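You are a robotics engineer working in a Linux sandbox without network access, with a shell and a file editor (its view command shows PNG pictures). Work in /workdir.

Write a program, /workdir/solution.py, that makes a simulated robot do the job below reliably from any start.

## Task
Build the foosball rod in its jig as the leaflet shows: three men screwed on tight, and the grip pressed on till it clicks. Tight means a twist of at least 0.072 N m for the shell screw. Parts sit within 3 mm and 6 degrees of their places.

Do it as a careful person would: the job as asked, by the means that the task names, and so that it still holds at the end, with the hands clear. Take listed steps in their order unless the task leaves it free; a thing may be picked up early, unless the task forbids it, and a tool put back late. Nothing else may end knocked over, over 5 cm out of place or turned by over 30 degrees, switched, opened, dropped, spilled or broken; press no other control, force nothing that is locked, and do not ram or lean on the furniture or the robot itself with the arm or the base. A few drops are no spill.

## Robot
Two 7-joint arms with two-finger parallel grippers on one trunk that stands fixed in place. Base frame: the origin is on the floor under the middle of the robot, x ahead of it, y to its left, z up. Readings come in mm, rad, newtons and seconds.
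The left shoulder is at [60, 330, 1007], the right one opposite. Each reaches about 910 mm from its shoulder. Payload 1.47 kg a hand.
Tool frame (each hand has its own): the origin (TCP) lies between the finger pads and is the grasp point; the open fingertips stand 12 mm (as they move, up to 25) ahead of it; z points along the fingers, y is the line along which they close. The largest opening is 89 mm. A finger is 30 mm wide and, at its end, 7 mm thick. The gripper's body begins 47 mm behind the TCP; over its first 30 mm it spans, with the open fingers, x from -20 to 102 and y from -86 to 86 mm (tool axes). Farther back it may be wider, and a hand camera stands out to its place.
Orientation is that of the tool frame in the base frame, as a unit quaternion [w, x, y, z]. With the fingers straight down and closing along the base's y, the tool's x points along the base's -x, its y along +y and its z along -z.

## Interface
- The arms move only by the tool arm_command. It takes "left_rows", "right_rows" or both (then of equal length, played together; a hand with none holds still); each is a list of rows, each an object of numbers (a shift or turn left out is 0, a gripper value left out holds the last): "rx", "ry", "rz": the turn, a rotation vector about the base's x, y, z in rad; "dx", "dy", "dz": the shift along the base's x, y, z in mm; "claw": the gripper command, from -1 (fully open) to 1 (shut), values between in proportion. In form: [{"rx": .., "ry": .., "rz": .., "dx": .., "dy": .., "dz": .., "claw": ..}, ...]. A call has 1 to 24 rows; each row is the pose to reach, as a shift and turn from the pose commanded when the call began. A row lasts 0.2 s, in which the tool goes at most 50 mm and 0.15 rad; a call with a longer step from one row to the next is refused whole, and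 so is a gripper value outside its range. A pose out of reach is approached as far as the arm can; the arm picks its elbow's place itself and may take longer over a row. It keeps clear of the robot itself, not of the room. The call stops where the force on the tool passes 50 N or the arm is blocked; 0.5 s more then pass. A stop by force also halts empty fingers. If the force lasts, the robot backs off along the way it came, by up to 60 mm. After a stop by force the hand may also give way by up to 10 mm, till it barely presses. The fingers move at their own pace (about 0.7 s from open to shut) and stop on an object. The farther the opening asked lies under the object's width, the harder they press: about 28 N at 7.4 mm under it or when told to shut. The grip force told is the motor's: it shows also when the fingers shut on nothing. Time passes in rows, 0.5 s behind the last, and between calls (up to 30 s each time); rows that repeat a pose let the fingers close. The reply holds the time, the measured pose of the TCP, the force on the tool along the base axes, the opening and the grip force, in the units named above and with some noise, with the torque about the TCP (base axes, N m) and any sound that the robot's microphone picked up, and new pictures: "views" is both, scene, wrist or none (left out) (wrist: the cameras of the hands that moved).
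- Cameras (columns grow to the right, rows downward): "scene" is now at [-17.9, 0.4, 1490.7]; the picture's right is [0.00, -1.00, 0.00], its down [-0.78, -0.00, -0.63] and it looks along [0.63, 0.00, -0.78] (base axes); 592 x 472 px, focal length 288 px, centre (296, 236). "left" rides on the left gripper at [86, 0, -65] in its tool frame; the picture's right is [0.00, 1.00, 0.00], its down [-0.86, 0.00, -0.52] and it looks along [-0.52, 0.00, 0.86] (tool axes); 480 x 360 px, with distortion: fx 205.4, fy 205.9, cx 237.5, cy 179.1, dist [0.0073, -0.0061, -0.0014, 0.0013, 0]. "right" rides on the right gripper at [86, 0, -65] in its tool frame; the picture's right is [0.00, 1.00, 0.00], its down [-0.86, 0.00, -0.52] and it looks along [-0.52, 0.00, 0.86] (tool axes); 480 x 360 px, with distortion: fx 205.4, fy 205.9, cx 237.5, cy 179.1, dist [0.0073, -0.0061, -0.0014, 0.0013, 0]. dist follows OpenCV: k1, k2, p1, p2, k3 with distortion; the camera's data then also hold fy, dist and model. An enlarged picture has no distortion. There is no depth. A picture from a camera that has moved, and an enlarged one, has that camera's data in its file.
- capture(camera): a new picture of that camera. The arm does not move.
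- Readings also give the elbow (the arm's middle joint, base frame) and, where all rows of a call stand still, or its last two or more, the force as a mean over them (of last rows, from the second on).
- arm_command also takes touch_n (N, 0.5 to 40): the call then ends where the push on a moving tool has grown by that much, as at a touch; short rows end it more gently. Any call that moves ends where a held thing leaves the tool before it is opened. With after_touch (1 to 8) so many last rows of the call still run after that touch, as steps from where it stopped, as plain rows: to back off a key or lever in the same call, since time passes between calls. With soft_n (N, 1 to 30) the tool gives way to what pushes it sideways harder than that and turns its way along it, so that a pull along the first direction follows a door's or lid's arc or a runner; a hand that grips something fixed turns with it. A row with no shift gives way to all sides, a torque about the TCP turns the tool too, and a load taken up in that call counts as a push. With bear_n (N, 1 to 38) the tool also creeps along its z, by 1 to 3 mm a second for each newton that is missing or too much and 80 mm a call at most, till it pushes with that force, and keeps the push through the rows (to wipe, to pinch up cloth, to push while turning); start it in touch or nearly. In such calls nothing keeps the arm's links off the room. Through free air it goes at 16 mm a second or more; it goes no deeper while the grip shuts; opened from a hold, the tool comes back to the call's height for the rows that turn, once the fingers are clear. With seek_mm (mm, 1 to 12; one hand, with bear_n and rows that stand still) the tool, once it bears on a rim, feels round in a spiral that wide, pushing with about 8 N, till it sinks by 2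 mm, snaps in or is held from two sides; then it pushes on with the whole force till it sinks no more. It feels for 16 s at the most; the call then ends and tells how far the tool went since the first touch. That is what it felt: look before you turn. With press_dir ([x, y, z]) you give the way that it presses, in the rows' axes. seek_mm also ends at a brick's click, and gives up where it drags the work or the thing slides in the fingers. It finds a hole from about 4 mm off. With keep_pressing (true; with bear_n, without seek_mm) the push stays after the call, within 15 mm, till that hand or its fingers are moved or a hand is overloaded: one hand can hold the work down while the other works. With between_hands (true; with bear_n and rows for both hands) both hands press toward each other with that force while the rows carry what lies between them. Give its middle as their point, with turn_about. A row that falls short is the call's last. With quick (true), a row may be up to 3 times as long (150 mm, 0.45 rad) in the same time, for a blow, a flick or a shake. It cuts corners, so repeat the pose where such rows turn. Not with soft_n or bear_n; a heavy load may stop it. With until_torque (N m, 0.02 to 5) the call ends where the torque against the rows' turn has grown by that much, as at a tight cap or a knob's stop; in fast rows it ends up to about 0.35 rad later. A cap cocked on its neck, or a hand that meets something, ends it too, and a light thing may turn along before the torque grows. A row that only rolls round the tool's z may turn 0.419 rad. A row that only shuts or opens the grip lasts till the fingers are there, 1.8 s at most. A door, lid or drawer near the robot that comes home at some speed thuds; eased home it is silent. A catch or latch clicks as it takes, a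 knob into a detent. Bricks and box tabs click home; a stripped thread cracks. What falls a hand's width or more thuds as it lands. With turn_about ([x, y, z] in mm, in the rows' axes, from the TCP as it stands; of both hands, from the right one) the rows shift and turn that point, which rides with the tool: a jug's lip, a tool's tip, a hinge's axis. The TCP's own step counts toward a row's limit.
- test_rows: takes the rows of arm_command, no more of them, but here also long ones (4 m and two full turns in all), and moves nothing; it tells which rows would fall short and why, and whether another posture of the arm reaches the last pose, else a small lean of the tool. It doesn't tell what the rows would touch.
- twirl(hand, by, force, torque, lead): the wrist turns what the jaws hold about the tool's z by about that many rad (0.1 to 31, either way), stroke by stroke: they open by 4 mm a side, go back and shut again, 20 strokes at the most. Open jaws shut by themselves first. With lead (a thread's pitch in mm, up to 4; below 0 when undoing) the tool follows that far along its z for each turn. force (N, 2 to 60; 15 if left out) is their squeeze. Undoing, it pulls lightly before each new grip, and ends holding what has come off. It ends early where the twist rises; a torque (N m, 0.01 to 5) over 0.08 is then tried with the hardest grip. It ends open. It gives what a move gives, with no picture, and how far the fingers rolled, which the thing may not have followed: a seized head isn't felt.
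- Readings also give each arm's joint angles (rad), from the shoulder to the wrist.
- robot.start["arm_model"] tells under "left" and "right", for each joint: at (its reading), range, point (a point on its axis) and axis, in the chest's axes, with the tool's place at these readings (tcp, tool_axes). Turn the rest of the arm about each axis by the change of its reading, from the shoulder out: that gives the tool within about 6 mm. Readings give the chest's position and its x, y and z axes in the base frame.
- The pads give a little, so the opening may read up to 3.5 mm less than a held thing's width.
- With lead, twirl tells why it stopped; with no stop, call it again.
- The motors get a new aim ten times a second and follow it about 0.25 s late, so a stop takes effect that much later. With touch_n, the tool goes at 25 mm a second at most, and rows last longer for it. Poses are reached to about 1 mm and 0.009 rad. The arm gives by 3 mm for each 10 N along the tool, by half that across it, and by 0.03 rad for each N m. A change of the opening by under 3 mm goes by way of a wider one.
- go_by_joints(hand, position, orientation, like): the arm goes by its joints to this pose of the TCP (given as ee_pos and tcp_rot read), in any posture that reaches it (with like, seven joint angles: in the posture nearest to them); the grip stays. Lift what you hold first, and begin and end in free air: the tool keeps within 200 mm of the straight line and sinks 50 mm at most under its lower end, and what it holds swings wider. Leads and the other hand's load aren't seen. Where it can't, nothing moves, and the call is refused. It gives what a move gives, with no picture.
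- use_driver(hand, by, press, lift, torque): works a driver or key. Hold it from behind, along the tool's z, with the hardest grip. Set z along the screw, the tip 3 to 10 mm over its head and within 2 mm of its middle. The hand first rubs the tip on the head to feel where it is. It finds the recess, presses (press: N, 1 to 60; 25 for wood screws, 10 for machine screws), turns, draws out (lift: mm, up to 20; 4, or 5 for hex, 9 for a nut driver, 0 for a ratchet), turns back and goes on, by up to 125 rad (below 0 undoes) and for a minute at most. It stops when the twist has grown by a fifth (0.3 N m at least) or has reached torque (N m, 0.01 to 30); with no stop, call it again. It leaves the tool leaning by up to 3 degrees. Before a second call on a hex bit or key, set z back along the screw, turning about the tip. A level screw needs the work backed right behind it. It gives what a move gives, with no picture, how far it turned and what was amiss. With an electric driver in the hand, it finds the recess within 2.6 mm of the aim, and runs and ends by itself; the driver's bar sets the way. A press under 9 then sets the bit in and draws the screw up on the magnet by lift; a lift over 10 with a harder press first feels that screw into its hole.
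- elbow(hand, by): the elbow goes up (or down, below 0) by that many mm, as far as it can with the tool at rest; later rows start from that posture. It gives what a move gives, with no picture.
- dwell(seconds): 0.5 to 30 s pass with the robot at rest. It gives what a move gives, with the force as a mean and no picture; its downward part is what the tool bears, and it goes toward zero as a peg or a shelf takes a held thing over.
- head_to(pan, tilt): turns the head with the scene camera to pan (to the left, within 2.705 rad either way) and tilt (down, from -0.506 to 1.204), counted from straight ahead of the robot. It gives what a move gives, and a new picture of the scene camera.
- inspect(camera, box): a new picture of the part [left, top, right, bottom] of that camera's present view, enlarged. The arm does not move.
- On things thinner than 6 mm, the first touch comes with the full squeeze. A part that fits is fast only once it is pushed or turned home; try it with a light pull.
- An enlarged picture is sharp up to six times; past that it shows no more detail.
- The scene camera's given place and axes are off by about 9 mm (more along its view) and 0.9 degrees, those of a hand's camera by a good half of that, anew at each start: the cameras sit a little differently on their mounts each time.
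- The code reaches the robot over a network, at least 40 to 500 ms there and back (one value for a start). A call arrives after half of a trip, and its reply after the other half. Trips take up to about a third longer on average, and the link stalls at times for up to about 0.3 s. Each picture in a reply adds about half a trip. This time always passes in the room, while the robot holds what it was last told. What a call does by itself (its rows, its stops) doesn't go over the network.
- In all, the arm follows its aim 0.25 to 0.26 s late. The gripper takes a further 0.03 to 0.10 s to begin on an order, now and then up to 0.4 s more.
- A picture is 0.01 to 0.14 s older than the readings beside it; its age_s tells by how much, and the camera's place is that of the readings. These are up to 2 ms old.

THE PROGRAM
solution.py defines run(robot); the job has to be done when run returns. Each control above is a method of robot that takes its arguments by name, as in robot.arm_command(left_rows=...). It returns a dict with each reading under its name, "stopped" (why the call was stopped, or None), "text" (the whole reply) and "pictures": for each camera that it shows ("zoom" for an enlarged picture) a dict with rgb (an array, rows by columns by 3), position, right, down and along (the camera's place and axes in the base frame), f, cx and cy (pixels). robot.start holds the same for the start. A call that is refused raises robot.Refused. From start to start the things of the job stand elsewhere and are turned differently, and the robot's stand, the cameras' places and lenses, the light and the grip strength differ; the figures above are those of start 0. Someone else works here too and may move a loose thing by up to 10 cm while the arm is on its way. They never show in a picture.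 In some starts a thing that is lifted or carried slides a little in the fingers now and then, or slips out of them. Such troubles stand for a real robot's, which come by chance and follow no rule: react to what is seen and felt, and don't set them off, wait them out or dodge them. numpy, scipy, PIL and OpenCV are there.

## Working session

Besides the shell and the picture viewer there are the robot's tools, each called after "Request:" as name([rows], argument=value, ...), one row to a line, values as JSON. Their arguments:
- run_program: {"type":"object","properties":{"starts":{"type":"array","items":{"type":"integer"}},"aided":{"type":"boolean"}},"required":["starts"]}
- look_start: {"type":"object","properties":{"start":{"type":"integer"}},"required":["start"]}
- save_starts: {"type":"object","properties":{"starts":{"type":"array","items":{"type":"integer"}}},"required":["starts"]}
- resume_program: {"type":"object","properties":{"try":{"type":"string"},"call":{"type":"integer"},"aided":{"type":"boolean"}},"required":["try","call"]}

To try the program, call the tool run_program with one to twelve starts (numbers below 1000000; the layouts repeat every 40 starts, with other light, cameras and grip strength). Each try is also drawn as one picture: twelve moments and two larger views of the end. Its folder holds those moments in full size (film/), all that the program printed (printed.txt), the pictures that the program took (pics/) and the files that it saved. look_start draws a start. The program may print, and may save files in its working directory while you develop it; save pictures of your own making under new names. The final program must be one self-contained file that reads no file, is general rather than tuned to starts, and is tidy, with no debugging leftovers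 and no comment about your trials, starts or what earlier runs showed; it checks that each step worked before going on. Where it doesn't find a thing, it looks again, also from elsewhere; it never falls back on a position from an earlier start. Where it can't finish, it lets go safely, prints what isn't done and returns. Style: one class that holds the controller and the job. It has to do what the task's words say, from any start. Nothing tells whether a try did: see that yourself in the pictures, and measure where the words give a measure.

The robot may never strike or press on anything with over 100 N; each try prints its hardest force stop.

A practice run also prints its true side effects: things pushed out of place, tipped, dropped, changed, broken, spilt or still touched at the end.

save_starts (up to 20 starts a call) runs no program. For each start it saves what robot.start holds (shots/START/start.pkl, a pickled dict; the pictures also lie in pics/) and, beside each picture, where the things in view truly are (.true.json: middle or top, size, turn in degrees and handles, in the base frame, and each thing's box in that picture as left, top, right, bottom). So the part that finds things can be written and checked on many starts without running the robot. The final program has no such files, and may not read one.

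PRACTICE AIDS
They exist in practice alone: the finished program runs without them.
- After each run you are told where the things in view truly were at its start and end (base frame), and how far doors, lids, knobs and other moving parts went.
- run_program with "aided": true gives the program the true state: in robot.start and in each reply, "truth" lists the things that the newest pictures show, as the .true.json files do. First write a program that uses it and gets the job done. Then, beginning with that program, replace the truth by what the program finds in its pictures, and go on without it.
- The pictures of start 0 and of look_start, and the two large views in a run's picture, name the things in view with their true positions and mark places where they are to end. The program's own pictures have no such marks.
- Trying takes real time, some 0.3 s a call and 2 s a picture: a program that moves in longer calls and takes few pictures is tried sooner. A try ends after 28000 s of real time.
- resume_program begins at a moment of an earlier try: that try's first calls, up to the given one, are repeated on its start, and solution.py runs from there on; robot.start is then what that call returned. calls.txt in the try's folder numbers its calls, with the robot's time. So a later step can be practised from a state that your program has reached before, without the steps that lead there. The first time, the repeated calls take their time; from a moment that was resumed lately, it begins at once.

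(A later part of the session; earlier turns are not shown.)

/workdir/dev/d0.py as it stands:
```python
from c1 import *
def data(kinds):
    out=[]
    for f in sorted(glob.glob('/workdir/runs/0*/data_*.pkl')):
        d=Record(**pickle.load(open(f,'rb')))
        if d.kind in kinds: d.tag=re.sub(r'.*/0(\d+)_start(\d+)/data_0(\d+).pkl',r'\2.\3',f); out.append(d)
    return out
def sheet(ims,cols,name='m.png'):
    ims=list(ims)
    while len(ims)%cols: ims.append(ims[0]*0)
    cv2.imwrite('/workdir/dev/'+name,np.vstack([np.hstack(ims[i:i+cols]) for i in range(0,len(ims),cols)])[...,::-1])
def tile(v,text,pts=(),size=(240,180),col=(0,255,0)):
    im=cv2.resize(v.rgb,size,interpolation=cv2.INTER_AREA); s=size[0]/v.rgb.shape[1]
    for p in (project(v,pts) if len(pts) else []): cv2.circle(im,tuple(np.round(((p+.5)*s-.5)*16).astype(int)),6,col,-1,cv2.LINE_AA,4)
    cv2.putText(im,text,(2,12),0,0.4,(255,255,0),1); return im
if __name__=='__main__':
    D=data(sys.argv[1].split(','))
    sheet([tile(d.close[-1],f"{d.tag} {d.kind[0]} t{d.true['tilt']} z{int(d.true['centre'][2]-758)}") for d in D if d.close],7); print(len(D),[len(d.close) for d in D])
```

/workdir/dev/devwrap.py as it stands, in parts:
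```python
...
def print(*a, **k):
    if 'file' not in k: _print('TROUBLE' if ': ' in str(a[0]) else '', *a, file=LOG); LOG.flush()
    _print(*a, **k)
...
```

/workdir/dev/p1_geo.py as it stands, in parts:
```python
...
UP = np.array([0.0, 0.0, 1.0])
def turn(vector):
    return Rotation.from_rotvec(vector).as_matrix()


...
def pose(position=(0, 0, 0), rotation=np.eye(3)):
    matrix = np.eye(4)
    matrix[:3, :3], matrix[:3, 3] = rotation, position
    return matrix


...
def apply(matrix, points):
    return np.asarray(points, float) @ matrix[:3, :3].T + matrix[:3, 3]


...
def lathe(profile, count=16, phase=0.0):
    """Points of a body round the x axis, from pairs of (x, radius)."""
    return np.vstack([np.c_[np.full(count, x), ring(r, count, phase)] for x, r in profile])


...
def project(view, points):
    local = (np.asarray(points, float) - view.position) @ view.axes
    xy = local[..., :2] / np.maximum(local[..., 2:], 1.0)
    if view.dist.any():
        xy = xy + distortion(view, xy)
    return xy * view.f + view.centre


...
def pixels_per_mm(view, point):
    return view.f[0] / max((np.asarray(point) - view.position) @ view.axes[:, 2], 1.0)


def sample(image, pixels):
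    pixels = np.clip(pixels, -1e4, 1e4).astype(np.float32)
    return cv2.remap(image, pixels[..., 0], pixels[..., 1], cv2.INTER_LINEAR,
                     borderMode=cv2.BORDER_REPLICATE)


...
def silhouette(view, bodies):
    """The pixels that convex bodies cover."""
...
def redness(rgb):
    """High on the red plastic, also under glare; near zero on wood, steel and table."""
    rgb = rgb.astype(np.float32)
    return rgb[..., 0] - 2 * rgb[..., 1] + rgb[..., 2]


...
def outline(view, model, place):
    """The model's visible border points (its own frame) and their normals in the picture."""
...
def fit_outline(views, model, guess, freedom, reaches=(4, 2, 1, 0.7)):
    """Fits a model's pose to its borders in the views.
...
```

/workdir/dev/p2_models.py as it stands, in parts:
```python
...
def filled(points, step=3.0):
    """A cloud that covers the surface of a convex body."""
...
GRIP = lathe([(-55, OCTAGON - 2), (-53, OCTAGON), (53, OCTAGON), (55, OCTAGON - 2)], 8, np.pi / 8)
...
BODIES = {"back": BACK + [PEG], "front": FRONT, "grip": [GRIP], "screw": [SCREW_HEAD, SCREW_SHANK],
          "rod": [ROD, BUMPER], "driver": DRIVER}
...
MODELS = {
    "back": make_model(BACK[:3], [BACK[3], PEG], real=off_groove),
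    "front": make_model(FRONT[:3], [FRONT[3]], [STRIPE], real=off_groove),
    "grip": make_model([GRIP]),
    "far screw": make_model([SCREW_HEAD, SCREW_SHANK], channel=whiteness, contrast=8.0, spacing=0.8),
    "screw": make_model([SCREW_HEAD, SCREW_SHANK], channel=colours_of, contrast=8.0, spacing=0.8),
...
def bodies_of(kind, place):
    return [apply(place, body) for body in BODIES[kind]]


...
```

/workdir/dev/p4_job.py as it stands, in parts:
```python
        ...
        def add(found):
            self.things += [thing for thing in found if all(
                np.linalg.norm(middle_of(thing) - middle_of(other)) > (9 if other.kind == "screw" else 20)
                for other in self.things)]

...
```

View /workdir/dev/m.png

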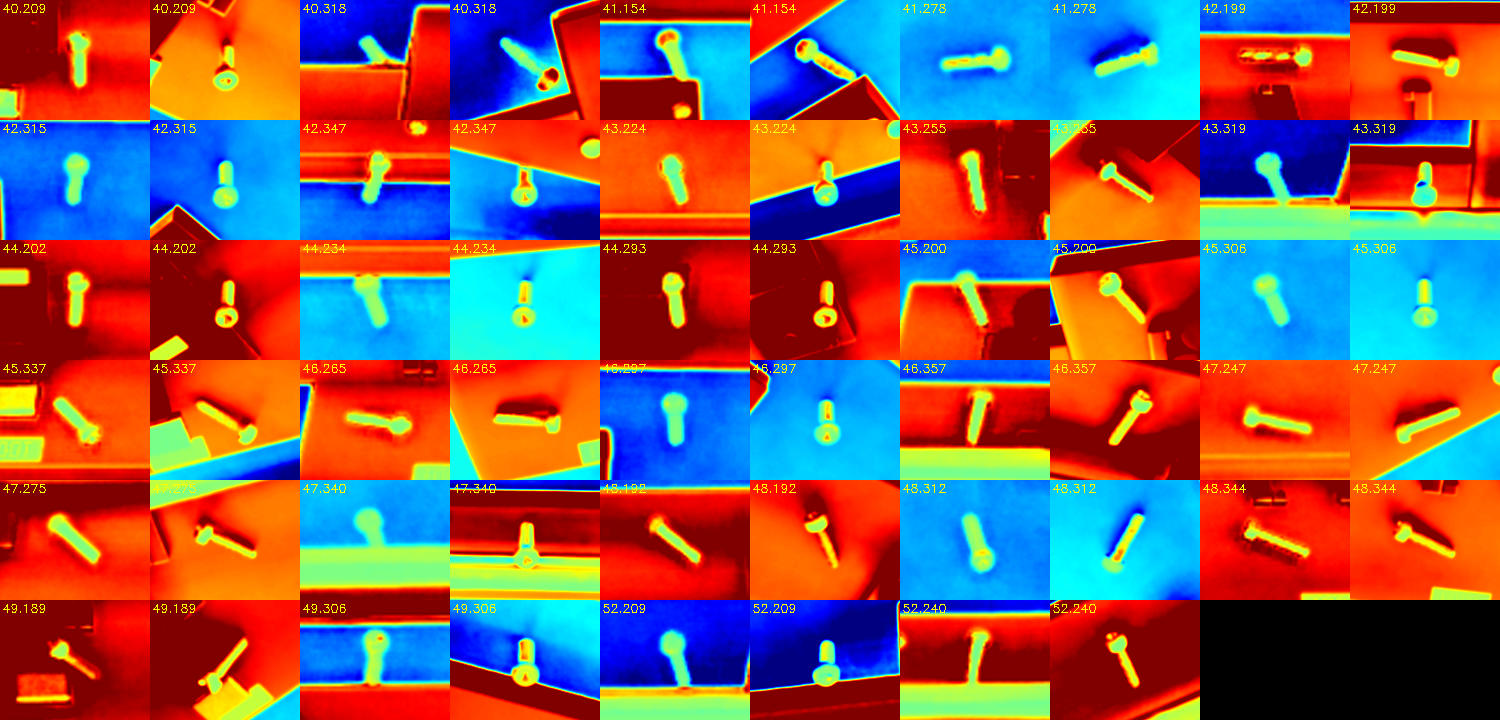

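```bash
cd /workdir/dev; cat > n1.py <<'EOF'
def disc(radius):
    return cv2.getStructuringElement(cv2.MORPH_ELLIPSE, (round(radius) * 2 + 1,) * 2)


def red_map(rgb, scale=None):
    """1 on the red plastic, 0 elsewhere."""
    rgb = rgb.astype(np.float32)
    strength = redness(rgb) / (0.12 * rgb[..., 0] + 8)
    return np.clip(strength - 0.6, 0, 1) * (rgb[..., 1] - rgb[..., 2] < 0.22 * rgb[..., 0])


def steel_map(rgb, scale):
    """1 on narrow things that are greyer than the wood, plastic or table round them, 0 elsewhere."""
    rgb = cv2.GaussianBlur(rgb.astype(np.float32), (0, 0), 0.5 * scale) + 8
    tint = np.log(rgb[..., 2] / rgb[..., 0])
    warm, cool = (cv2.morphologyEx(tint, way, disc(6.5 * scale)) for way in (cv2.MORPH_OPEN, cv2.MORPH_CLOSE))
    greyer = np.maximum((tint - warm) / np.maximum(-warm, 0.5) * (warm < -0.35),
                        (cool - tint) / np.maximum(cool, 0.5) * (cool > 0.1))
    return np.clip(4 * greyer - 0.6, 0, 1) * (tint < 0.35) * (tint > -0.9)


SEARCH = {  # the map that shows it, its points on that map, the search's step, and how it may be tipped and rolled
    "screw": (steel_map, np.vstack([lathe([(x, 1.0) for x in range(1, 22, 3)], 2), lathe([(24, 3.0)], 6)]), 1.5,
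              (-1.57, -1.0, -0.5, -0.09, 0.5, 1.0, 1.57), [0]),
    "grip": (red_map, filled(GRIP * 0.92, 13), 3.0, (-0.7, -0.35, 0, 0.35, 0.7, 1.57), [0]),
    **{kind: (red_map, np.vstack([filled(part, 10) for part in BODIES[kind][:3]]), 3.0,
              (-0.35, 0, 0.35), np.arange(4) * np.pi / 2) for kind in ("back", "front")},
}


def search_pose(views, kind, centre, known):
    """The pose near a point in which a thing best fills what all the views show of its stuff, and its share."""
    stuff, points, step, pitches, rolls = SEARCH[kind]
    middle = points.mean(0)
    rim = int(np.linalg.norm(points - middle, axis=1).max() / step) + 1
    axis = np.arange(-rim - 14, rim + 15) * step
    grid = centre + np.stack(np.meshgrid(axis, axis, axis, indexing="ij"), -1)
    maps, volume = [], 0
    for view in views:
        image = stuff(view.rgb, pixels_per_mm(view, centre)).astype(np.float32)
        image[silhouette(view, view.hidden + known) > 0] = 0.5
        image[[0, -1]], image[:, [0, -1]] = 0.4, 0.4
        maps.append(image - 0.5)
        volume = volume + sample(image, project(view, grid).reshape(len(axis), -1, 2)).reshape(grid.shape[:3])
    windows = np.lib.stride_tricks.sliding_window_view(volume, (29, 29, 29))
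    fits = []
    for roll in rolls:
        guesses = []
        for yaw, pitch in product(np.arange(30) * np.pi / 15, pitches):
            if abs(pitch) > 1.5 and yaw: continue
            rotation = turn(UP * yaw) @ turn((0, pitch, 0)) @ turn((roll, 0, 0))
            score = sum(windows[tuple(cell)] for cell in np.round((points - middle) @ rotation.T / step).astype(int) + rim)
            best = np.unravel_index(np.argmax(score), score.shape)
            guesses.append((score[best], pose(grid[tuple(np.add(best, rim))] - rotation @ middle, rotation)))
        guesses = [g for _, g in sorted(guesses, key=lambda guess: -guess[0])]
        for guess in (guesses[0], next(g for g in guesses if g[:3, 0] @ guesses[0][:3, 0] < 0.5)):
            place, share = fit_outline(views, MODELS[kind], guess, [2 * step] * 3 + [0.4, 0.25, 0.2], np.array([3, 2, 1, 0.5, 0.25]) * step + 0.3)
            cover = sum(image[silhouette(view, [apply(place, p) for p in MODELS[kind].parts]) > 0].sum() / pixels_per_mm(view, centre) ** 2 for view, image in zip(views, maps))
            fits.append(Record(kind=kind, pose=place, share=share, cover=2 * cover / len(views), done=False, guess=guess))
    return fits
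EOF
cat > d3.py <<'EOF'
from d1 import *
import time
exec(open('n1.py').read())
CEN={'screw':(13,0,0),'grip':(0,0,0),'front':(-16.7,0,6.2),'back':(-16.7,0,-3.2)}
if __name__=='__main__':
  ims=[]; rng=np.random.default_rng(0)
  for d in data(sys.argv[1].split(',')):
    c=np.array(d.true['centre']); t0=time.time()
    known=[b for t in d.others if not getattr(t,'used',0) for b in bodies_of(t.kind,t.pose)]
    fits=search_pose(d.close,d.kind,c+rng.uniform(-8,8,3),known)
    fits.sort(key=lambda f:-f.share); f=fits[0]
    tilt=lambda f:np.degrees(np.arccos(f.pose[2,0 if d.kind=='screw' else 2])) if d.kind!='grip' else np.degrees(np.arcsin(abs(f.pose[2,0])))
    e=apply(f.pose,CEN[d.kind])-c
    print(d.tag,d.kind[0],'err',np.round(e,1),'tilt',d.true['tilt'],'|',' '.join(f"({tilt(g):.0f} {g.share:.2f} {g.cover:.0f})" for g in fits[:3]),f'{time.time()-t0:.1f}s')
    v=d.close[-1]; ims.append(tile(v,d.tag,apply(f.pose,outline(v,MODELS[d.kind],f.pose)[0])))
  sheet(ims,7)
EOF
python3 d3.py screw
```

```text
40.209 s err [-0.8 -0.5  0.5] tilt 0 | (1 0.69 78) (150 0.41 13) 0.4s
40.318 s err [-0.5 -0.6  0.6] tilt 84 | (80 0.62 74) (159 0.22 51) 0.4s
41.154 s err [-0.8 -0.2  0.6] tilt 83 | (82 0.72 127) (100 0.52 94) 0.4s
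41.278 s err [-0.6  0.1  0.3] tilt 84 | (80 0.58 121) (147 0.32 43) 0.4s
42.199 s err [ 0.6 -0.   0.1] tilt 84 | (81 0.78 68) (34 0.48 24) 0.5s
42.315 s err [-0.3  0.5  0.1] tilt 0 | (1 0.71 107) (178 0.43 72) 0.4s
42.347 s err [0.6 0.5 0.1] tilt 0 | (1 0.85 109) (174 0.48 45) 0.4s
43.224 s err [-2.2  0.7 -1. ] tilt 0 | (11 0.75 39) (173 0.48 21) 0.4s
43.255 s err [-0.8  0.5  0.1] tilt 84 | (83 0.79 63) (100 0.55 42) 0.4s
43.319 s err [-0.   0.6  0.3] tilt 0 | (0 0.84 99) (175 0.47 71) 0.4s
44.202 s err [-0.3 -0.4  0.4] tilt 0 | (1 0.78 95) (179 0.45 55) 0.4s
44.234 s err [-0.1  0.4  0. ] tilt 0 | (1 0.77 107) (178 0.37 71) 0.4s
44.293 s err [-0.1  0.1  0.3] tilt 0 | (0 0.89 50) (148 0.38 5) 0.4s
45.200 s err [0.6 0.4 0.3] tilt 83 | (82 0.88 112) (106 0.62 69) 0.4s
45.306 s err [0.1 0.4 0.2] tilt 0 | (1 0.92 108) (176 0.46 68) 0.4s
45.337 s err [ 1.  -0.1  1.2] tilt 84 | (84 0.55 67) (42 0.28 14) 0.4s
46.265 s err [-0.2 -0.3 -0.7] tilt 84 | (81 0.60 50) (81 0.40 28) 0.4s
46.297 s err [ 0.1  0.1 -0.3] tilt 0 | (1 0.63 107) (177 0.42 72) 0.3s
46.357 s err [ 0.2 -0.6  0.1] tilt 84 | (84 0.82 110) (92 0.55 82) 0.4s
47.247 s err [-1.3  0.2 -1.7] tilt 84 | (72 0.49 78) (145 0.43 37) 0.4s
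47.275 s err [ 0.2  9.  -8.8] tilt 84 | (33 0.40 24) (144 0.38 23) 0.4s
47.340 s err [-0.4 -0.4  0.6] tilt 0 | (0 0.81 96) (179 0.48 55) 0.4s
48.192 s err [-0.5  0.4 -0. ] tilt 84 | (80 0.69 62) (38 0.38 24) 0.4s
48.312 s err [-0.3  0.   0.5] tilt 84 | (81 0.63 103) (96 0.53 82) 0.4s
48.344 s err [-0.2 -0.  -0.2] tilt 84 | (81 0.76 66) (144 0.47 70) 0.4s
49.189 s err [-22.2   9.8   3.2] tilt 47 | (146 0.42 70) (29 0.41 66) 0.4s
49.306 s err [ 0.3  0.1 -0. ] tilt 0 | (0 0.90 105) (178 0.35 80) 0.4s
52.209 s err [ 0.5 -0.6  1.1] tilt 0 | (0 0.91 82) (178 0.38 52) 0.4s
52.240 s err [-0.2  0.8 -0.2] tilt 83 | (82 0.72 91) (98 0.49 70) 0.4s
```

```bash
cd /workdir/dev; python3 d3.py back,front,grip
```

```text
40.150 b err [-1.4 -0.7 -0.2] tilt 8 | (10 0.84 2309) (13 0.40 1931) (142 0.40 1897) 0.9s
40.177 f err [-0.3 -1.5  0.6] tilt 0 | (1 0.96 1331) (106 0.60 1078) (147 0.45 1196) 0.9s
40.240 f err [-1.  -0.1  0.1] tilt 9 | (9 0.92 1867) (102 0.64 1346) (152 0.43 1751) 0.9s
40.271 g err [ 0.2 -0.6  0.8] tilt 90 | (1 0.94 3731) (1 0.94 3733) 0.3s
41.123 f err [-0.9  0.  -0.4] tilt 0 | (1 0.98 1927) (105 0.56 1511) (179 0.51 1438) 0.9s
41.186 f err [-0.9  0.6  0.3] tilt 0 | (1 0.96 1574) (113 0.57 1446) (177 0.48 1123) 0.9s
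41.215 g err [-0.7 -1.1 -1.4] tilt 90 | (0 0.86 3205) (0 0.86 3209) 0.3s
41.245 f err [-0.2  0.8 -0.4] tilt 0 | (0 0.95 2101) (169 0.56 1888) (121 0.51 1836) 0.9s
42.136 b err [ 0.2  1.1 -0.1] tilt 9 | (9 0.98 2345) (106 0.58 1906) (165 0.57 2174) 0.9s
42.166 f err [ 0.7 -0.2  0.3] tilt 13 | (13 0.84 881) (128 0.58 858) (151 0.47 829) 0.9s
42.227 f err [ 0.2 -0.4  0.3] tilt 15 | (15 0.98 2133) (127 0.60 1959) (162 0.53 1921) 0.9s
42.258 g err [0.5 0.7 0.3] tilt 86 | (4 0.86 3239) (4 0.86 3240) 0.3s
42.283 f err [0.3 0.7 0.3] tilt 0 | (0 0.97 1929) (99 0.57 1392) (158 0.54 1753) 0.9s
43.287 f err [-0.8 -1.  -0.2] tilt 0 | (0 0.94 2196) (129 0.61 2064) (164 0.50 1954) 0.9s
43.347 f err [ 0.5 -0.3 -0.8] tilt 21 | (21 0.99 2051) (157 0.56 1853) (98 0.53 1282) 0.9s
43.394 g err [-0.9  0.3 -0.6] tilt 128 | (37 0.84 3107) (37 0.84 3105) 0.3s
44.264 f err [-0.4  0.6 -1. ] tilt 90 | (90 0.85 1290) (90 0.53 1085) (91 0.27 898) 0.9s
44.323 f err [1.  0.  0.5] tilt 15 | (15 0.98 2063) (113 0.62 1589) (17 0.25 1707) 0.9s
45.139 b err [ 0.1 -0.9 -0.6] tilt 0 | (1 0.77 2251) (126 0.58 2159) (155 0.45 2094) 0.9s
45.168 f err [0.8 0.1 0.5] tilt 0 | (0 0.99 2079) (125 0.59 1807) (167 0.36 1603) 0.9s
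45.231 f err [-0.7  0.6  0.1] tilt 5 | (5 0.95 2068) (175 0.44 1488) (167 0.44 1737) 0.9s
45.261 g err [ 1.6 -0.   2.6] tilt 90 | (0 0.80 3326) (1 0.80 3316) 0.3s
46.328 f err [1.2 0.6 0.7] tilt 1 | (1 0.91 1612) (162 0.30 1210) (4 0.27 1314) 0.9s
46.387 f err [0.9 0.8 0.4] tilt 23 | (22 0.86 1725) (133 0.48 1616) (137 0.48 1634) 0.9s
46.419 g err [-1.8 -0.3 -3.8] tilt 106 | (17 0.59 3066) (18 0.58 3061) 0.3s
47.307 f err [ 0.4 -0.7 -0.1] tilt 180 | (179 0.98 1976) (179 0.54 1573) (11 0.27 1653) 0.9s
47.369 f err [-0.7 -1.3 -0.4] tilt 9 | (9 0.99 2047) (153 0.62 1947) (132 0.59 1926) 0.9s
47.416 g err [-1.1 -0.3  0.3] tilt 100 | (10 0.78 3309) (10 0.77 3314) 0.3s
48.134 b err [ 0.3 -0.2  0.1] tilt 17 | (18 0.88 874) (113 0.47 743) (157 0.45 644) 0.9s
48.162 f err [-1.3 -0.1 -0.1] tilt 12 | (12 0.98 1831) (128 0.64 1701) (151 0.52 1678) 0.8s
48.219 f err [-1.3  0.1 -0.6] tilt 180 | (179 0.86 2617) (178 0.44 2138) (21 0.35 2290) 0.8s
48.249 g err [-0.2 -0.5  1. ] tilt 103 | (12 0.90 2785) (12 0.89 2786) 0.3s
48.278 f err [-0.7  0.6  0.5] tilt 7 | (8 0.96 1806) (93 0.56 1380) (158 0.42 1580) 0.9s
49.131 b err [0.4 0.6 1. ] tilt 9 | (12 0.88 2042) (128 0.59 1947) (10 0.50 1797) 0.9s
49.160 f err [ 0.2  2.1 -3. ] tilt 0 | (126 0.51 1848) (83 0.28 1478) (1 0.25 1814) 0.9s
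49.220 f err [-0.4  0.7  0.3] tilt 4 | (4 0.88 1981) (168 0.46 1684) (175 0.42 1451) 0.9s
49.248 g err [ 0.2  0.7 -0.2] tilt 90 | (0 0.92 3536) (0 0.91 3534) 0.3s
49.276 f err [-0.5 -1.   0.5] tilt 0 | (0 0.97 2449) (176 0.48 1936) (81 0.32 1847) 0.9s
52.269 f err [-0.8  1.2 -1. ] tilt 15 | (15 0.96 1669) (108 0.46 1157) (164 0.41 1449) 0.9s
52.298 f err [ 0.6  1.  -0.3] tilt 48 | (47 0.92 1614) (87 0.38 1128) (151 0.30 1336) 0.9s
```

View /workdir/dev/m.png

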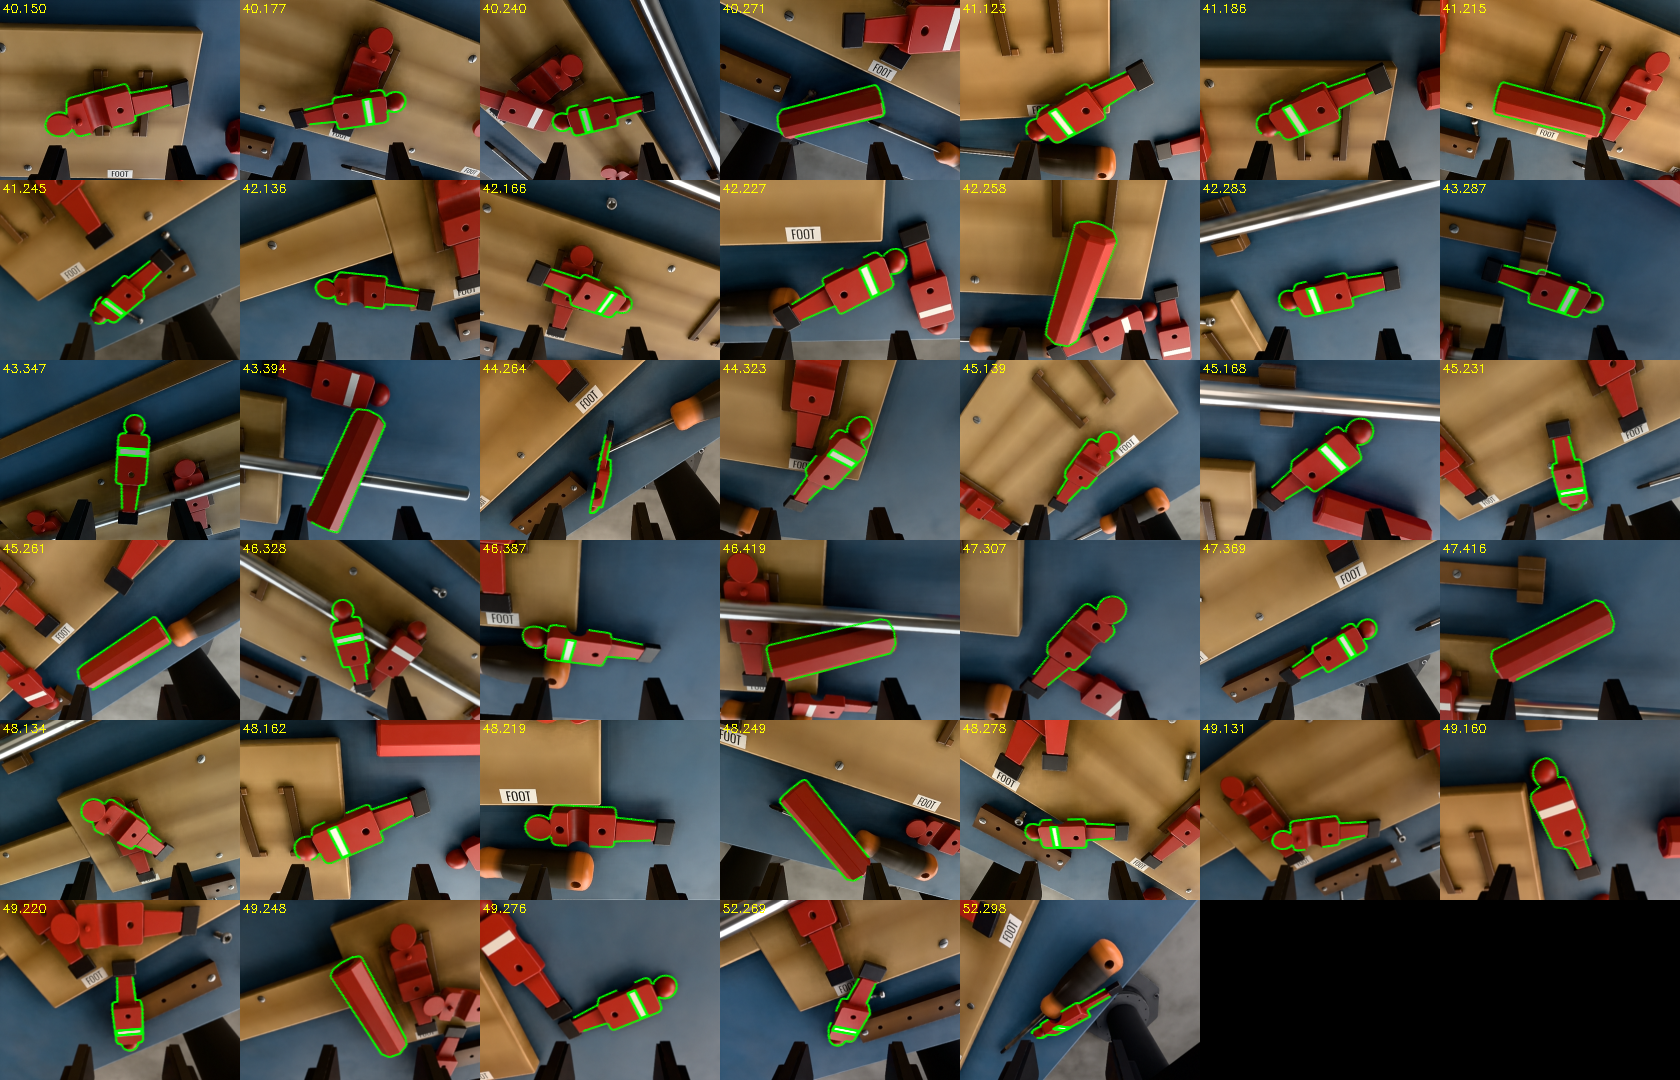

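```bash
cd /workdir/dev; cat > d4.py <<'EOF'
from d1 import *
exec(open('n1.py').read())
ims=[]
for d in data(['screw','front']):
    if d.tag in sys.argv[1:]:
        c=np.array(d.true['centre'])
        for v in d.close:
            m=SEARCH[d.kind][0](v.rgb,pixels_per_mm(v,c))
            ims+=[tile(v,d.tag,size=(280,210)),tile(Record(**{**vars(v),'rgb':np.repeat((m*255).astype(np.uint8)[...,None],3,2)}),'',size=(280,210))]
sheet(ims,6)
EOF
python3 d4.py 47.275 49.189 47.247 49.160 43.224
```

```text
(no output)
```

View /workdir/dev/m.png

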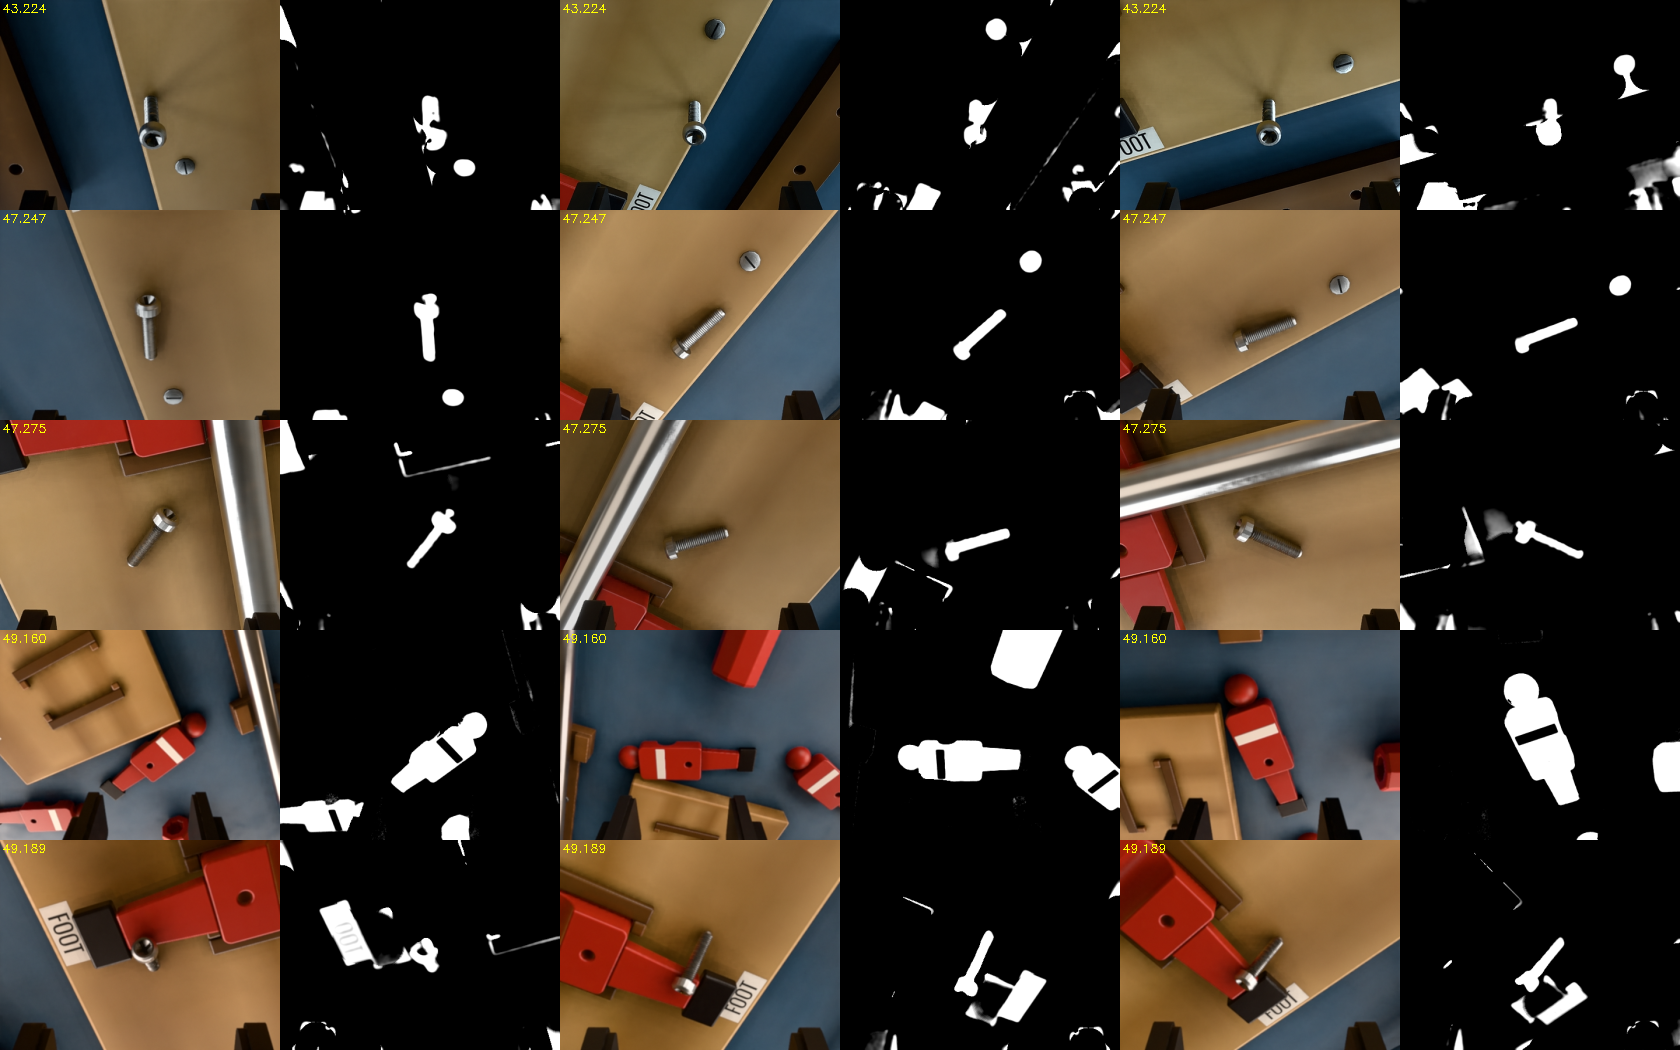

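```bash
cd /workdir/dev; cat > n1.py <<'EOF'
def disc(radius):
    return cv2.getStructuringElement(cv2.MORPH_ELLIPSE, (round(radius) * 2 + 1,) * 2)


def red_map(rgb, scale):
    """1 on the red parts, their stripes and holes included; 0 elsewhere."""
    rgb = rgb.astype(np.float32)
    red = np.clip(redness(rgb) / (0.12 * rgb[..., 0] + 8) - 0.6, 0, 1) * (rgb[..., 1] - rgb[..., 2] < 0.22 * rgb[..., 0])
    return cv2.morphologyEx(cv2.morphologyEx(red, cv2.MORPH_OPEN, disc(0.8 * scale)), cv2.MORPH_CLOSE, disc(4.5 * scale))


def steel_map(rgb, scale):
    """1 on narrow things that are greyer than the wood, plastic or table round them; 0 elsewhere."""
    rgb = cv2.GaussianBlur(rgb.astype(np.float32), (0, 0), 0.5 * scale) + 8
    tint = np.log(rgb[..., 2] / rgb[..., 0])
    warm, cool = (cv2.morphologyEx(tint, way, disc(6.5 * scale)) for way in (cv2.MORPH_OPEN, cv2.MORPH_CLOSE))
    greyer = np.maximum((tint - warm) / np.maximum(-warm, 0.5) * (warm < -0.35),
                        (cool - tint) / np.maximum(cool, 0.5) * (cool > 0.1))
    return np.clip(4 * greyer - 0.6, 0, 1) * (tint < 0.35) * (tint > -0.9)


SEARCH = {  # the map that shows a thing, the thing's points on it, the search's step, and its pitches and rolls
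    "screw": (steel_map, np.vstack([lathe([(x, 1.0) for x in range(1, 22, 3)], 2), lathe([(24, 3.0)], 6)]), 1.5,
              (-np.pi / 2, -1.0, -0.5, -0.09, 0.5, 1.0, np.pi / 2), [0]),
    "grip": (red_map, filled(GRIP * 0.92, 13), 3.0, (0, 0.35, 0.7, np.pi / 2), (0, np.pi / 8)),
    **{kind: (red_map, np.vstack([filled(part, 10) for part in BODIES[kind][:3]]), 3.0,
              (-0.35, 0, 0.35), np.arange(4) * np.pi / 2) for kind in ("back", "front")},
}


def search_pose(views, kind, centre, known):
    """The thing of a kind, lying anyhow near a point, that fits several views best."""
    stuff, points, step, pitches, rolls = SEARCH[kind]
    middle, span = points.mean(0), 15
    rim = int(np.linalg.norm(points - middle, axis=1).max() / step) + 1
    axis = np.arange(-rim - span, rim + span + 1) * step
    grid = centre + np.stack(np.meshgrid(axis, axis, axis, indexing="ij"), -1)
    volume = 0
    for view in views:
        scale = pixels_per_mm(view, centre)
        image = cv2.GaussianBlur(stuff(view.rgb, scale), (0, 0), 0.4 * step * scale)
        image[silhouette(view, view.hidden + known) > 0] = 0.3
        image[[0, -1]] = image[:, [0, -1]] = 0.3
        volume = volume + sample(image, project(view, grid).reshape(len(axis), -1, 2)).reshape(grid.shape[:3])
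    windows = np.lib.stride_tricks.sliding_window_view(volume / len(views) / len(points), (2 * span + 1,) * 3)
    fits = []
    for roll in rolls:
        guesses = []
        for yaw, pitch in product(np.arange(36) * np.pi / 18, pitches):
            rotation = turn(UP * yaw) @ turn((0, pitch, 0)) @ turn((roll, 0, 0))
            score = sum(windows[tuple(cell)] for cell in np.round((points - middle) @ rotation.T / step).astype(int) + rim)
            best = np.unravel_index(np.argmax(score), score.shape)
            guesses.append((score[best], pose(grid[tuple(np.add(best, rim))] - rotation @ middle, rotation)))
        for _ in range(4):
            score, guess = max(guesses, key=lambda guess: guess[0])
            guesses = [other for other in guesses if other[1][:3, 0] @ guess[:3, 0] < 0.95]
            place, share = fit_outline(views, MODELS[kind], guess, [2 * step] * 3 + [0.4, 0.25, 0.2],
                                       np.array([3, 2, 1, 0.5, 0.25]) * step + 0.3)
            fits.append(Record(kind=kind, pose=place, share=share, cover=score, done=False, guess=guess))
    return fits
EOF
sed -i 's/known=\[b for t in d.others if not getattr(t,.used.,0) for b in bodies_of(t.kind,t.pose)\]/&+[apply(d.jig, label + corners((-7, 7), (-15, 15), [0])) for label in LABELS]*(d.kind=="screw")/; s/fits.sort(key=lambda f:-f.share)/fits.sort(key=lambda f:-f.share-f.cover)/; s/{g.cover:.0f}/{g.cover:.2f}/' d3.py; python3 d3.py screw,back,front,grip | awk '{print}' | cut -c1-110
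```

```text
40.150 b err [-1.4 -0.7 -0.2] tilt 8 | (10 0.84 0.84) (10 0.84 0.84) (126 0.56 0.95) 1.6s
40.177 f err [-0.3 -1.5  0.6] tilt 0 | (1 0.96 0.71) (1 0.96 0.69) (1 0.96 0.68) 1.6s
40.209 s err [-0.7 -0.5  0.5] tilt 0 | (1 0.75 0.85) (34 0.49 0.74) (178 0.43 0.77) 0.6s
40.240 f err [-1.  -0.1  0.1] tilt 9 | (9 0.92 0.89) (100 0.50 0.95) (1 0.46 0.88) 1.5s
40.271 g err [ 0.3 -0.5  0.8] tilt 90 | (0 0.95 0.97) (0 0.95 0.96) (0 0.95 0.96) 0.7s
40.318 s err [-0.5 -0.6  0.7] tilt 84 | (80 0.65 0.89) (160 0.46 0.88) (38 0.32 0.90) 0.5s
41.123 f err [-0.9  0.  -0.4] tilt 0 | (1 0.98 0.89) (1 0.98 0.89) (1 0.98 0.86) 1.6s
41.154 s err [-0.8 -0.2  0.6] tilt 83 | (82 0.71 0.96) (82 0.76 0.86) (97 0.56 0.85) 0.5s
41.186 f err [-0.9  0.6  0.3] tilt 0 | (1 0.96 0.77) (1 0.96 0.76) (1 0.96 0.75) 1.5s
41.215 g err [-0.7 -1.1 -1.4] tilt 90 | (0 0.87 0.89) (0 0.85 0.90) (0 0.86 0.88) 0.8s
41.245 f err [-0.2  0.8 -0.4] tilt 0 | (0 0.95 0.92) (0 0.95 0.89) (111 0.59 0.99) 1.6s
41.278 s err [-0.6  0.1 -0.4] tilt 84 | (79 0.68 0.93) (81 0.58 0.89) (151 0.44 0.87) 0.5s
42.136 b err [ 0.2  1.1 -0.1] tilt 9 | (9 0.98 0.90) (9 0.98 0.89) (9 0.98 0.86) 1.5s
42.166 f err [ 0.7 -0.2  0.3] tilt 13 | (13 0.83 0.68) (127 0.52 0.75) (101 0.48 0.72) 1.5s
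42.199 s err [ 0.6 -0.   0.2] tilt 84 | (80 0.77 0.80) (80 0.81 0.74) (155 0.60 0.73) 0.6s
42.227 f err [ 0.2 -0.4  0.3] tilt 15 | (15 0.98 0.91) (15 0.98 0.88) (15 0.98 0.87) 1.6s
42.258 g err [0.5 0.7 0.3] tilt 86 | (4 0.86 0.94) (4 0.86 0.93) (4 0.86 0.89) 0.8s
42.283 f err [0.3 0.7 0.3] tilt 0 | (0 0.98 0.88) (0 0.97 0.88) (124 0.61 0.92) 1.5s
42.315 s err [-0.4  0.5  0.1] tilt 0 | (1 0.63 0.95) (178 0.44 0.87) (26 0.49 0.81) 0.5s
42.347 s err [-0.3  0.2  0.1] tilt 0 | (7 0.70 0.96) (173 0.47 0.87) (36 0.53 0.80) 0.5s
43.224 s err [-0.2 -0.  -0.4] tilt 0 | (0 0.85 0.74) (173 0.48 0.72) (156 0.44 0.69) 0.5s
43.255 s err [-0.8  0.7 -0.4] tilt 84 | (81 0.81 0.82) (81 0.77 0.71) (102 0.62 0.71) 0.5s
43.287 f err [-0.8 -1.  -0.2] tilt 0 | (0 0.94 0.94) (0 0.94 0.92) (0 0.94 0.92) 1.5s
43.319 s err [0.  0.6 0.4] tilt 0 | (0 0.83 0.96) (177 0.43 0.88) (37 0.33 0.81) 0.6s
43.347 f err [ 0.5 -0.3 -0.8] tilt 21 | (21 0.99 0.85) (21 0.99 0.82) (109 0.43 0.96) 1.5s
43.394 g err [-0.9  0.3 -0.6] tilt 128 | (37 0.83 0.91) (37 0.78 0.92) (36 0.41 0.87) 0.7s
44.202 s err [-0.2 -0.4  0.4] tilt 0 | (1 0.84 0.93) (28 0.67 0.79) (174 0.39 0.84) 0.5s
44.234 s err [-0.1  0.4  0.2] tilt 0 | (1 0.82 0.97) (178 0.43 0.90) (148 0.49 0.73) 0.6s
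44.264 f err [-0.4  0.5 -1.1] tilt 90 | (90 0.86 0.86) (90 0.86 0.86) (90 0.53 0.85) 1.5s
44.293 s err [-0.1  0.1  0.2] tilt 0 | (0 0.86 0.74) (174 0.58 0.66) (157 0.45 0.69) 0.5s
44.323 f err [1.  0.  0.5] tilt 15 | (15 0.98 0.83) (113 0.62 0.94) (111 0.45 0.95) 1.5s
45.139 b err [ 0.1 -0.9 -0.7] tilt 0 | (1 0.78 0.89) (1 0.80 0.87) (1 0.78 0.86) 1.6s
45.168 f err [0.8 0.1 0.5] tilt 0 | (0 0.99 0.85) (0 1.00 0.85) (120 0.57 0.91) 1.6s
45.200 s err [0.6 0.4 0.6] tilt 83 | (82 0.89 0.95) (81 0.83 0.83) (106 0.62 0.82) 0.6s
45.231 f err [-0.7  0.6  0.1] tilt 5 | (5 0.94 0.90) (5 0.95 0.88) (176 0.47 0.87) 1.6s
45.261 g err [ 1.3 -0.1  1.9] tilt 90 | (1 0.89 0.97) (1 0.83 0.96) (1 0.83 0.95) 0.8s
45.306 s err [0.1 0.4 0.1] tilt 0 | (1 0.87 0.97) (177 0.47 0.90) (148 0.42 0.72) 0.6s
45.337 s err [ 0.4 -0.1  0.3] tilt 84 | (76 0.52 0.78) (78 0.41 0.86) (92 0.51 0.75) 0.5s
46.265 s err [-0.5 -0.2 -1.8] tilt 84 | (74 0.64 0.78) (81 0.60 0.78) (110 0.45 0.74) 0.6s
46.297 s err [ 0.3  0.1 -0.2] tilt 0 | (0 0.67 0.91) (28 0.50 0.83) (151 0.44 0.86) 0.5s
46.328 f err [1.2 0.6 0.7] tilt 1 | (1 0.91 0.76) (101 0.47 0.86) (172 0.47 0.74) 1.6s
46.357 s err [ 0.2 -0.6  0.1] tilt 84 | (83 0.81 0.90) (83 0.82 0.84) (109 0.51 0.81) 0.5s
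46.387 f err [0.9 0.8 0.3] tilt 23 | (22 0.86 0.81) (22 0.86 0.81) (111 0.59 0.92) 1.6s
46.419 g err [-0.6 -0.8 -2. ] tilt 106 | (16 0.70 0.91) (16 0.69 0.90) (16 0.68 0.89) 0.8s
47.247 s err [-1.3 -0.1 -1.6] tilt 84 | (74 0.55 0.87) (35 0.42 0.88) (84 0.33 0.92) 0.5s
47.275 s err [-0.6  0.1  0.1] tilt 84 | (79 0.71 0.67) (143 0.39 0.73) (31 0.37 0.72) 0.6s
47.307 f err [ 0.4 -0.7 -0.1] tilt 180 | (179 0.98 0.78) (179 0.97 0.76) (179 0.97 0.73) 1.7s
47.340 s err [-0.4 -0.4  0.6] tilt 0 | (0 0.83 0.95) (179 0.49 0.84) (145 0.48 0.77) 0.6s
47.369 f err [-0.7 -1.3 -0.4] tilt 9 | (9 0.98 0.94) (9 0.99 0.90) (9 0.99 0.90) 1.6s
47.416 g err [-1.1 -0.3  0.3] tilt 100 | (10 0.76 0.94) (10 0.77 0.94) (10 0.76 0.94) 0.8s
48.134 b err [ 0.3 -0.2  0.1] tilt 17 | (18 0.89 0.54) (18 0.89 0.49) (155 0.43 0.51) 1.6s
48.162 f err [-1.3 -0.1 -0.1] tilt 12 | (12 0.98 0.86) (12 0.98 0.86) (127 0.62 0.97) 1.7s
48.192 s err [-0.5  0.3 -0.2] tilt 84 | (81 0.72 0.78) (80 0.72 0.73) (35 0.37 0.76) 0.6s
48.219 f err [-1.3  0.1 -0.6] tilt 180 | (179 0.87 0.90) (179 0.86 0.90) (179 0.85 0.90) 1.7s
48.249 g err [-0.2 -0.5  0.9] tilt 103 | (13 0.95 0.84) (13 0.93 0.85) (12 0.92 0.84) 0.9s
48.278 f err [-0.7  0.6  0.5] tilt 7 | (8 0.96 0.88) (8 0.96 0.85) (95 0.53 0.95) 1.7s
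48.312 s err [-0.2  0.   0.4] tilt 84 | (81 0.62 0.93) (81 0.58 0.83) (91 0.45 0.84) 0.5s
48.344 s err [-0.2  0.  -0.3] tilt 84 | (81 0.75 0.82) (81 0.73 0.80) (150 0.45 0.76) 0.6s
49.131 b err [0.3 0.5 1. ] tilt 9 | (11 0.88 0.84) (12 0.87 0.83) (12 0.86 0.81) 1.6s
49.160 f err [0.8 0.6 0.4] tilt 0 | (1 0.96 0.89) (120 0.48 0.94) (151 0.42 0.85) 1.6s
49.189 s err [-3.  -1.1 -3.2] tilt 47 | (160 0.38 0.72) (26 0.32 0.77) (146 0.31 0.67) 0.5s
49.220 f err [-0.4  0.7  0.3] tilt 4 | (4 0.88 0.89) (4 0.87 0.89) (105 0.41 0.95) 1.6s
49.248 g err [ 0.2  0.7 -0.2] tilt 90 | (0 0.92 0.95) (0 0.91 0.95) (0 0.91 0.96) 0.9s
49.276 f err [-0.5 -1.   0.5] tilt 0 | (0 0.97 0.92) (0 0.97 0.92) (0 0.97 0.91) 1.8s
49.306 s err [ 0.3  0.  -0. ] tilt 0 | (0 0.91 0.98) (180 0.41 0.93) (33 0.54 0.79) 0.6s
52.209 s err [ 0.4 -0.6  1. ] tilt 0 | (0 0.93 0.90) (147 0.56 0.70) (179 0.43 0.81) 0.6s
52.240 s err [-0.3  0.9 -0.1] tilt 83 | (83 0.72 0.92) (82 0.71 0.82) (103 0.48 0.77) 0.6s
52.269 f err [-0.8  1.2 -1. ] tilt 15 | (15 0.96 0.89) (15 0.96 0.81) (123 0.56 0.90) 1.6s
52.298 f err [ 0.6  1.  -0.3] tilt 48 | (47 0.92 0.74) (47 0.92 0.73) (87 0.39 0.90) 1.6s
```

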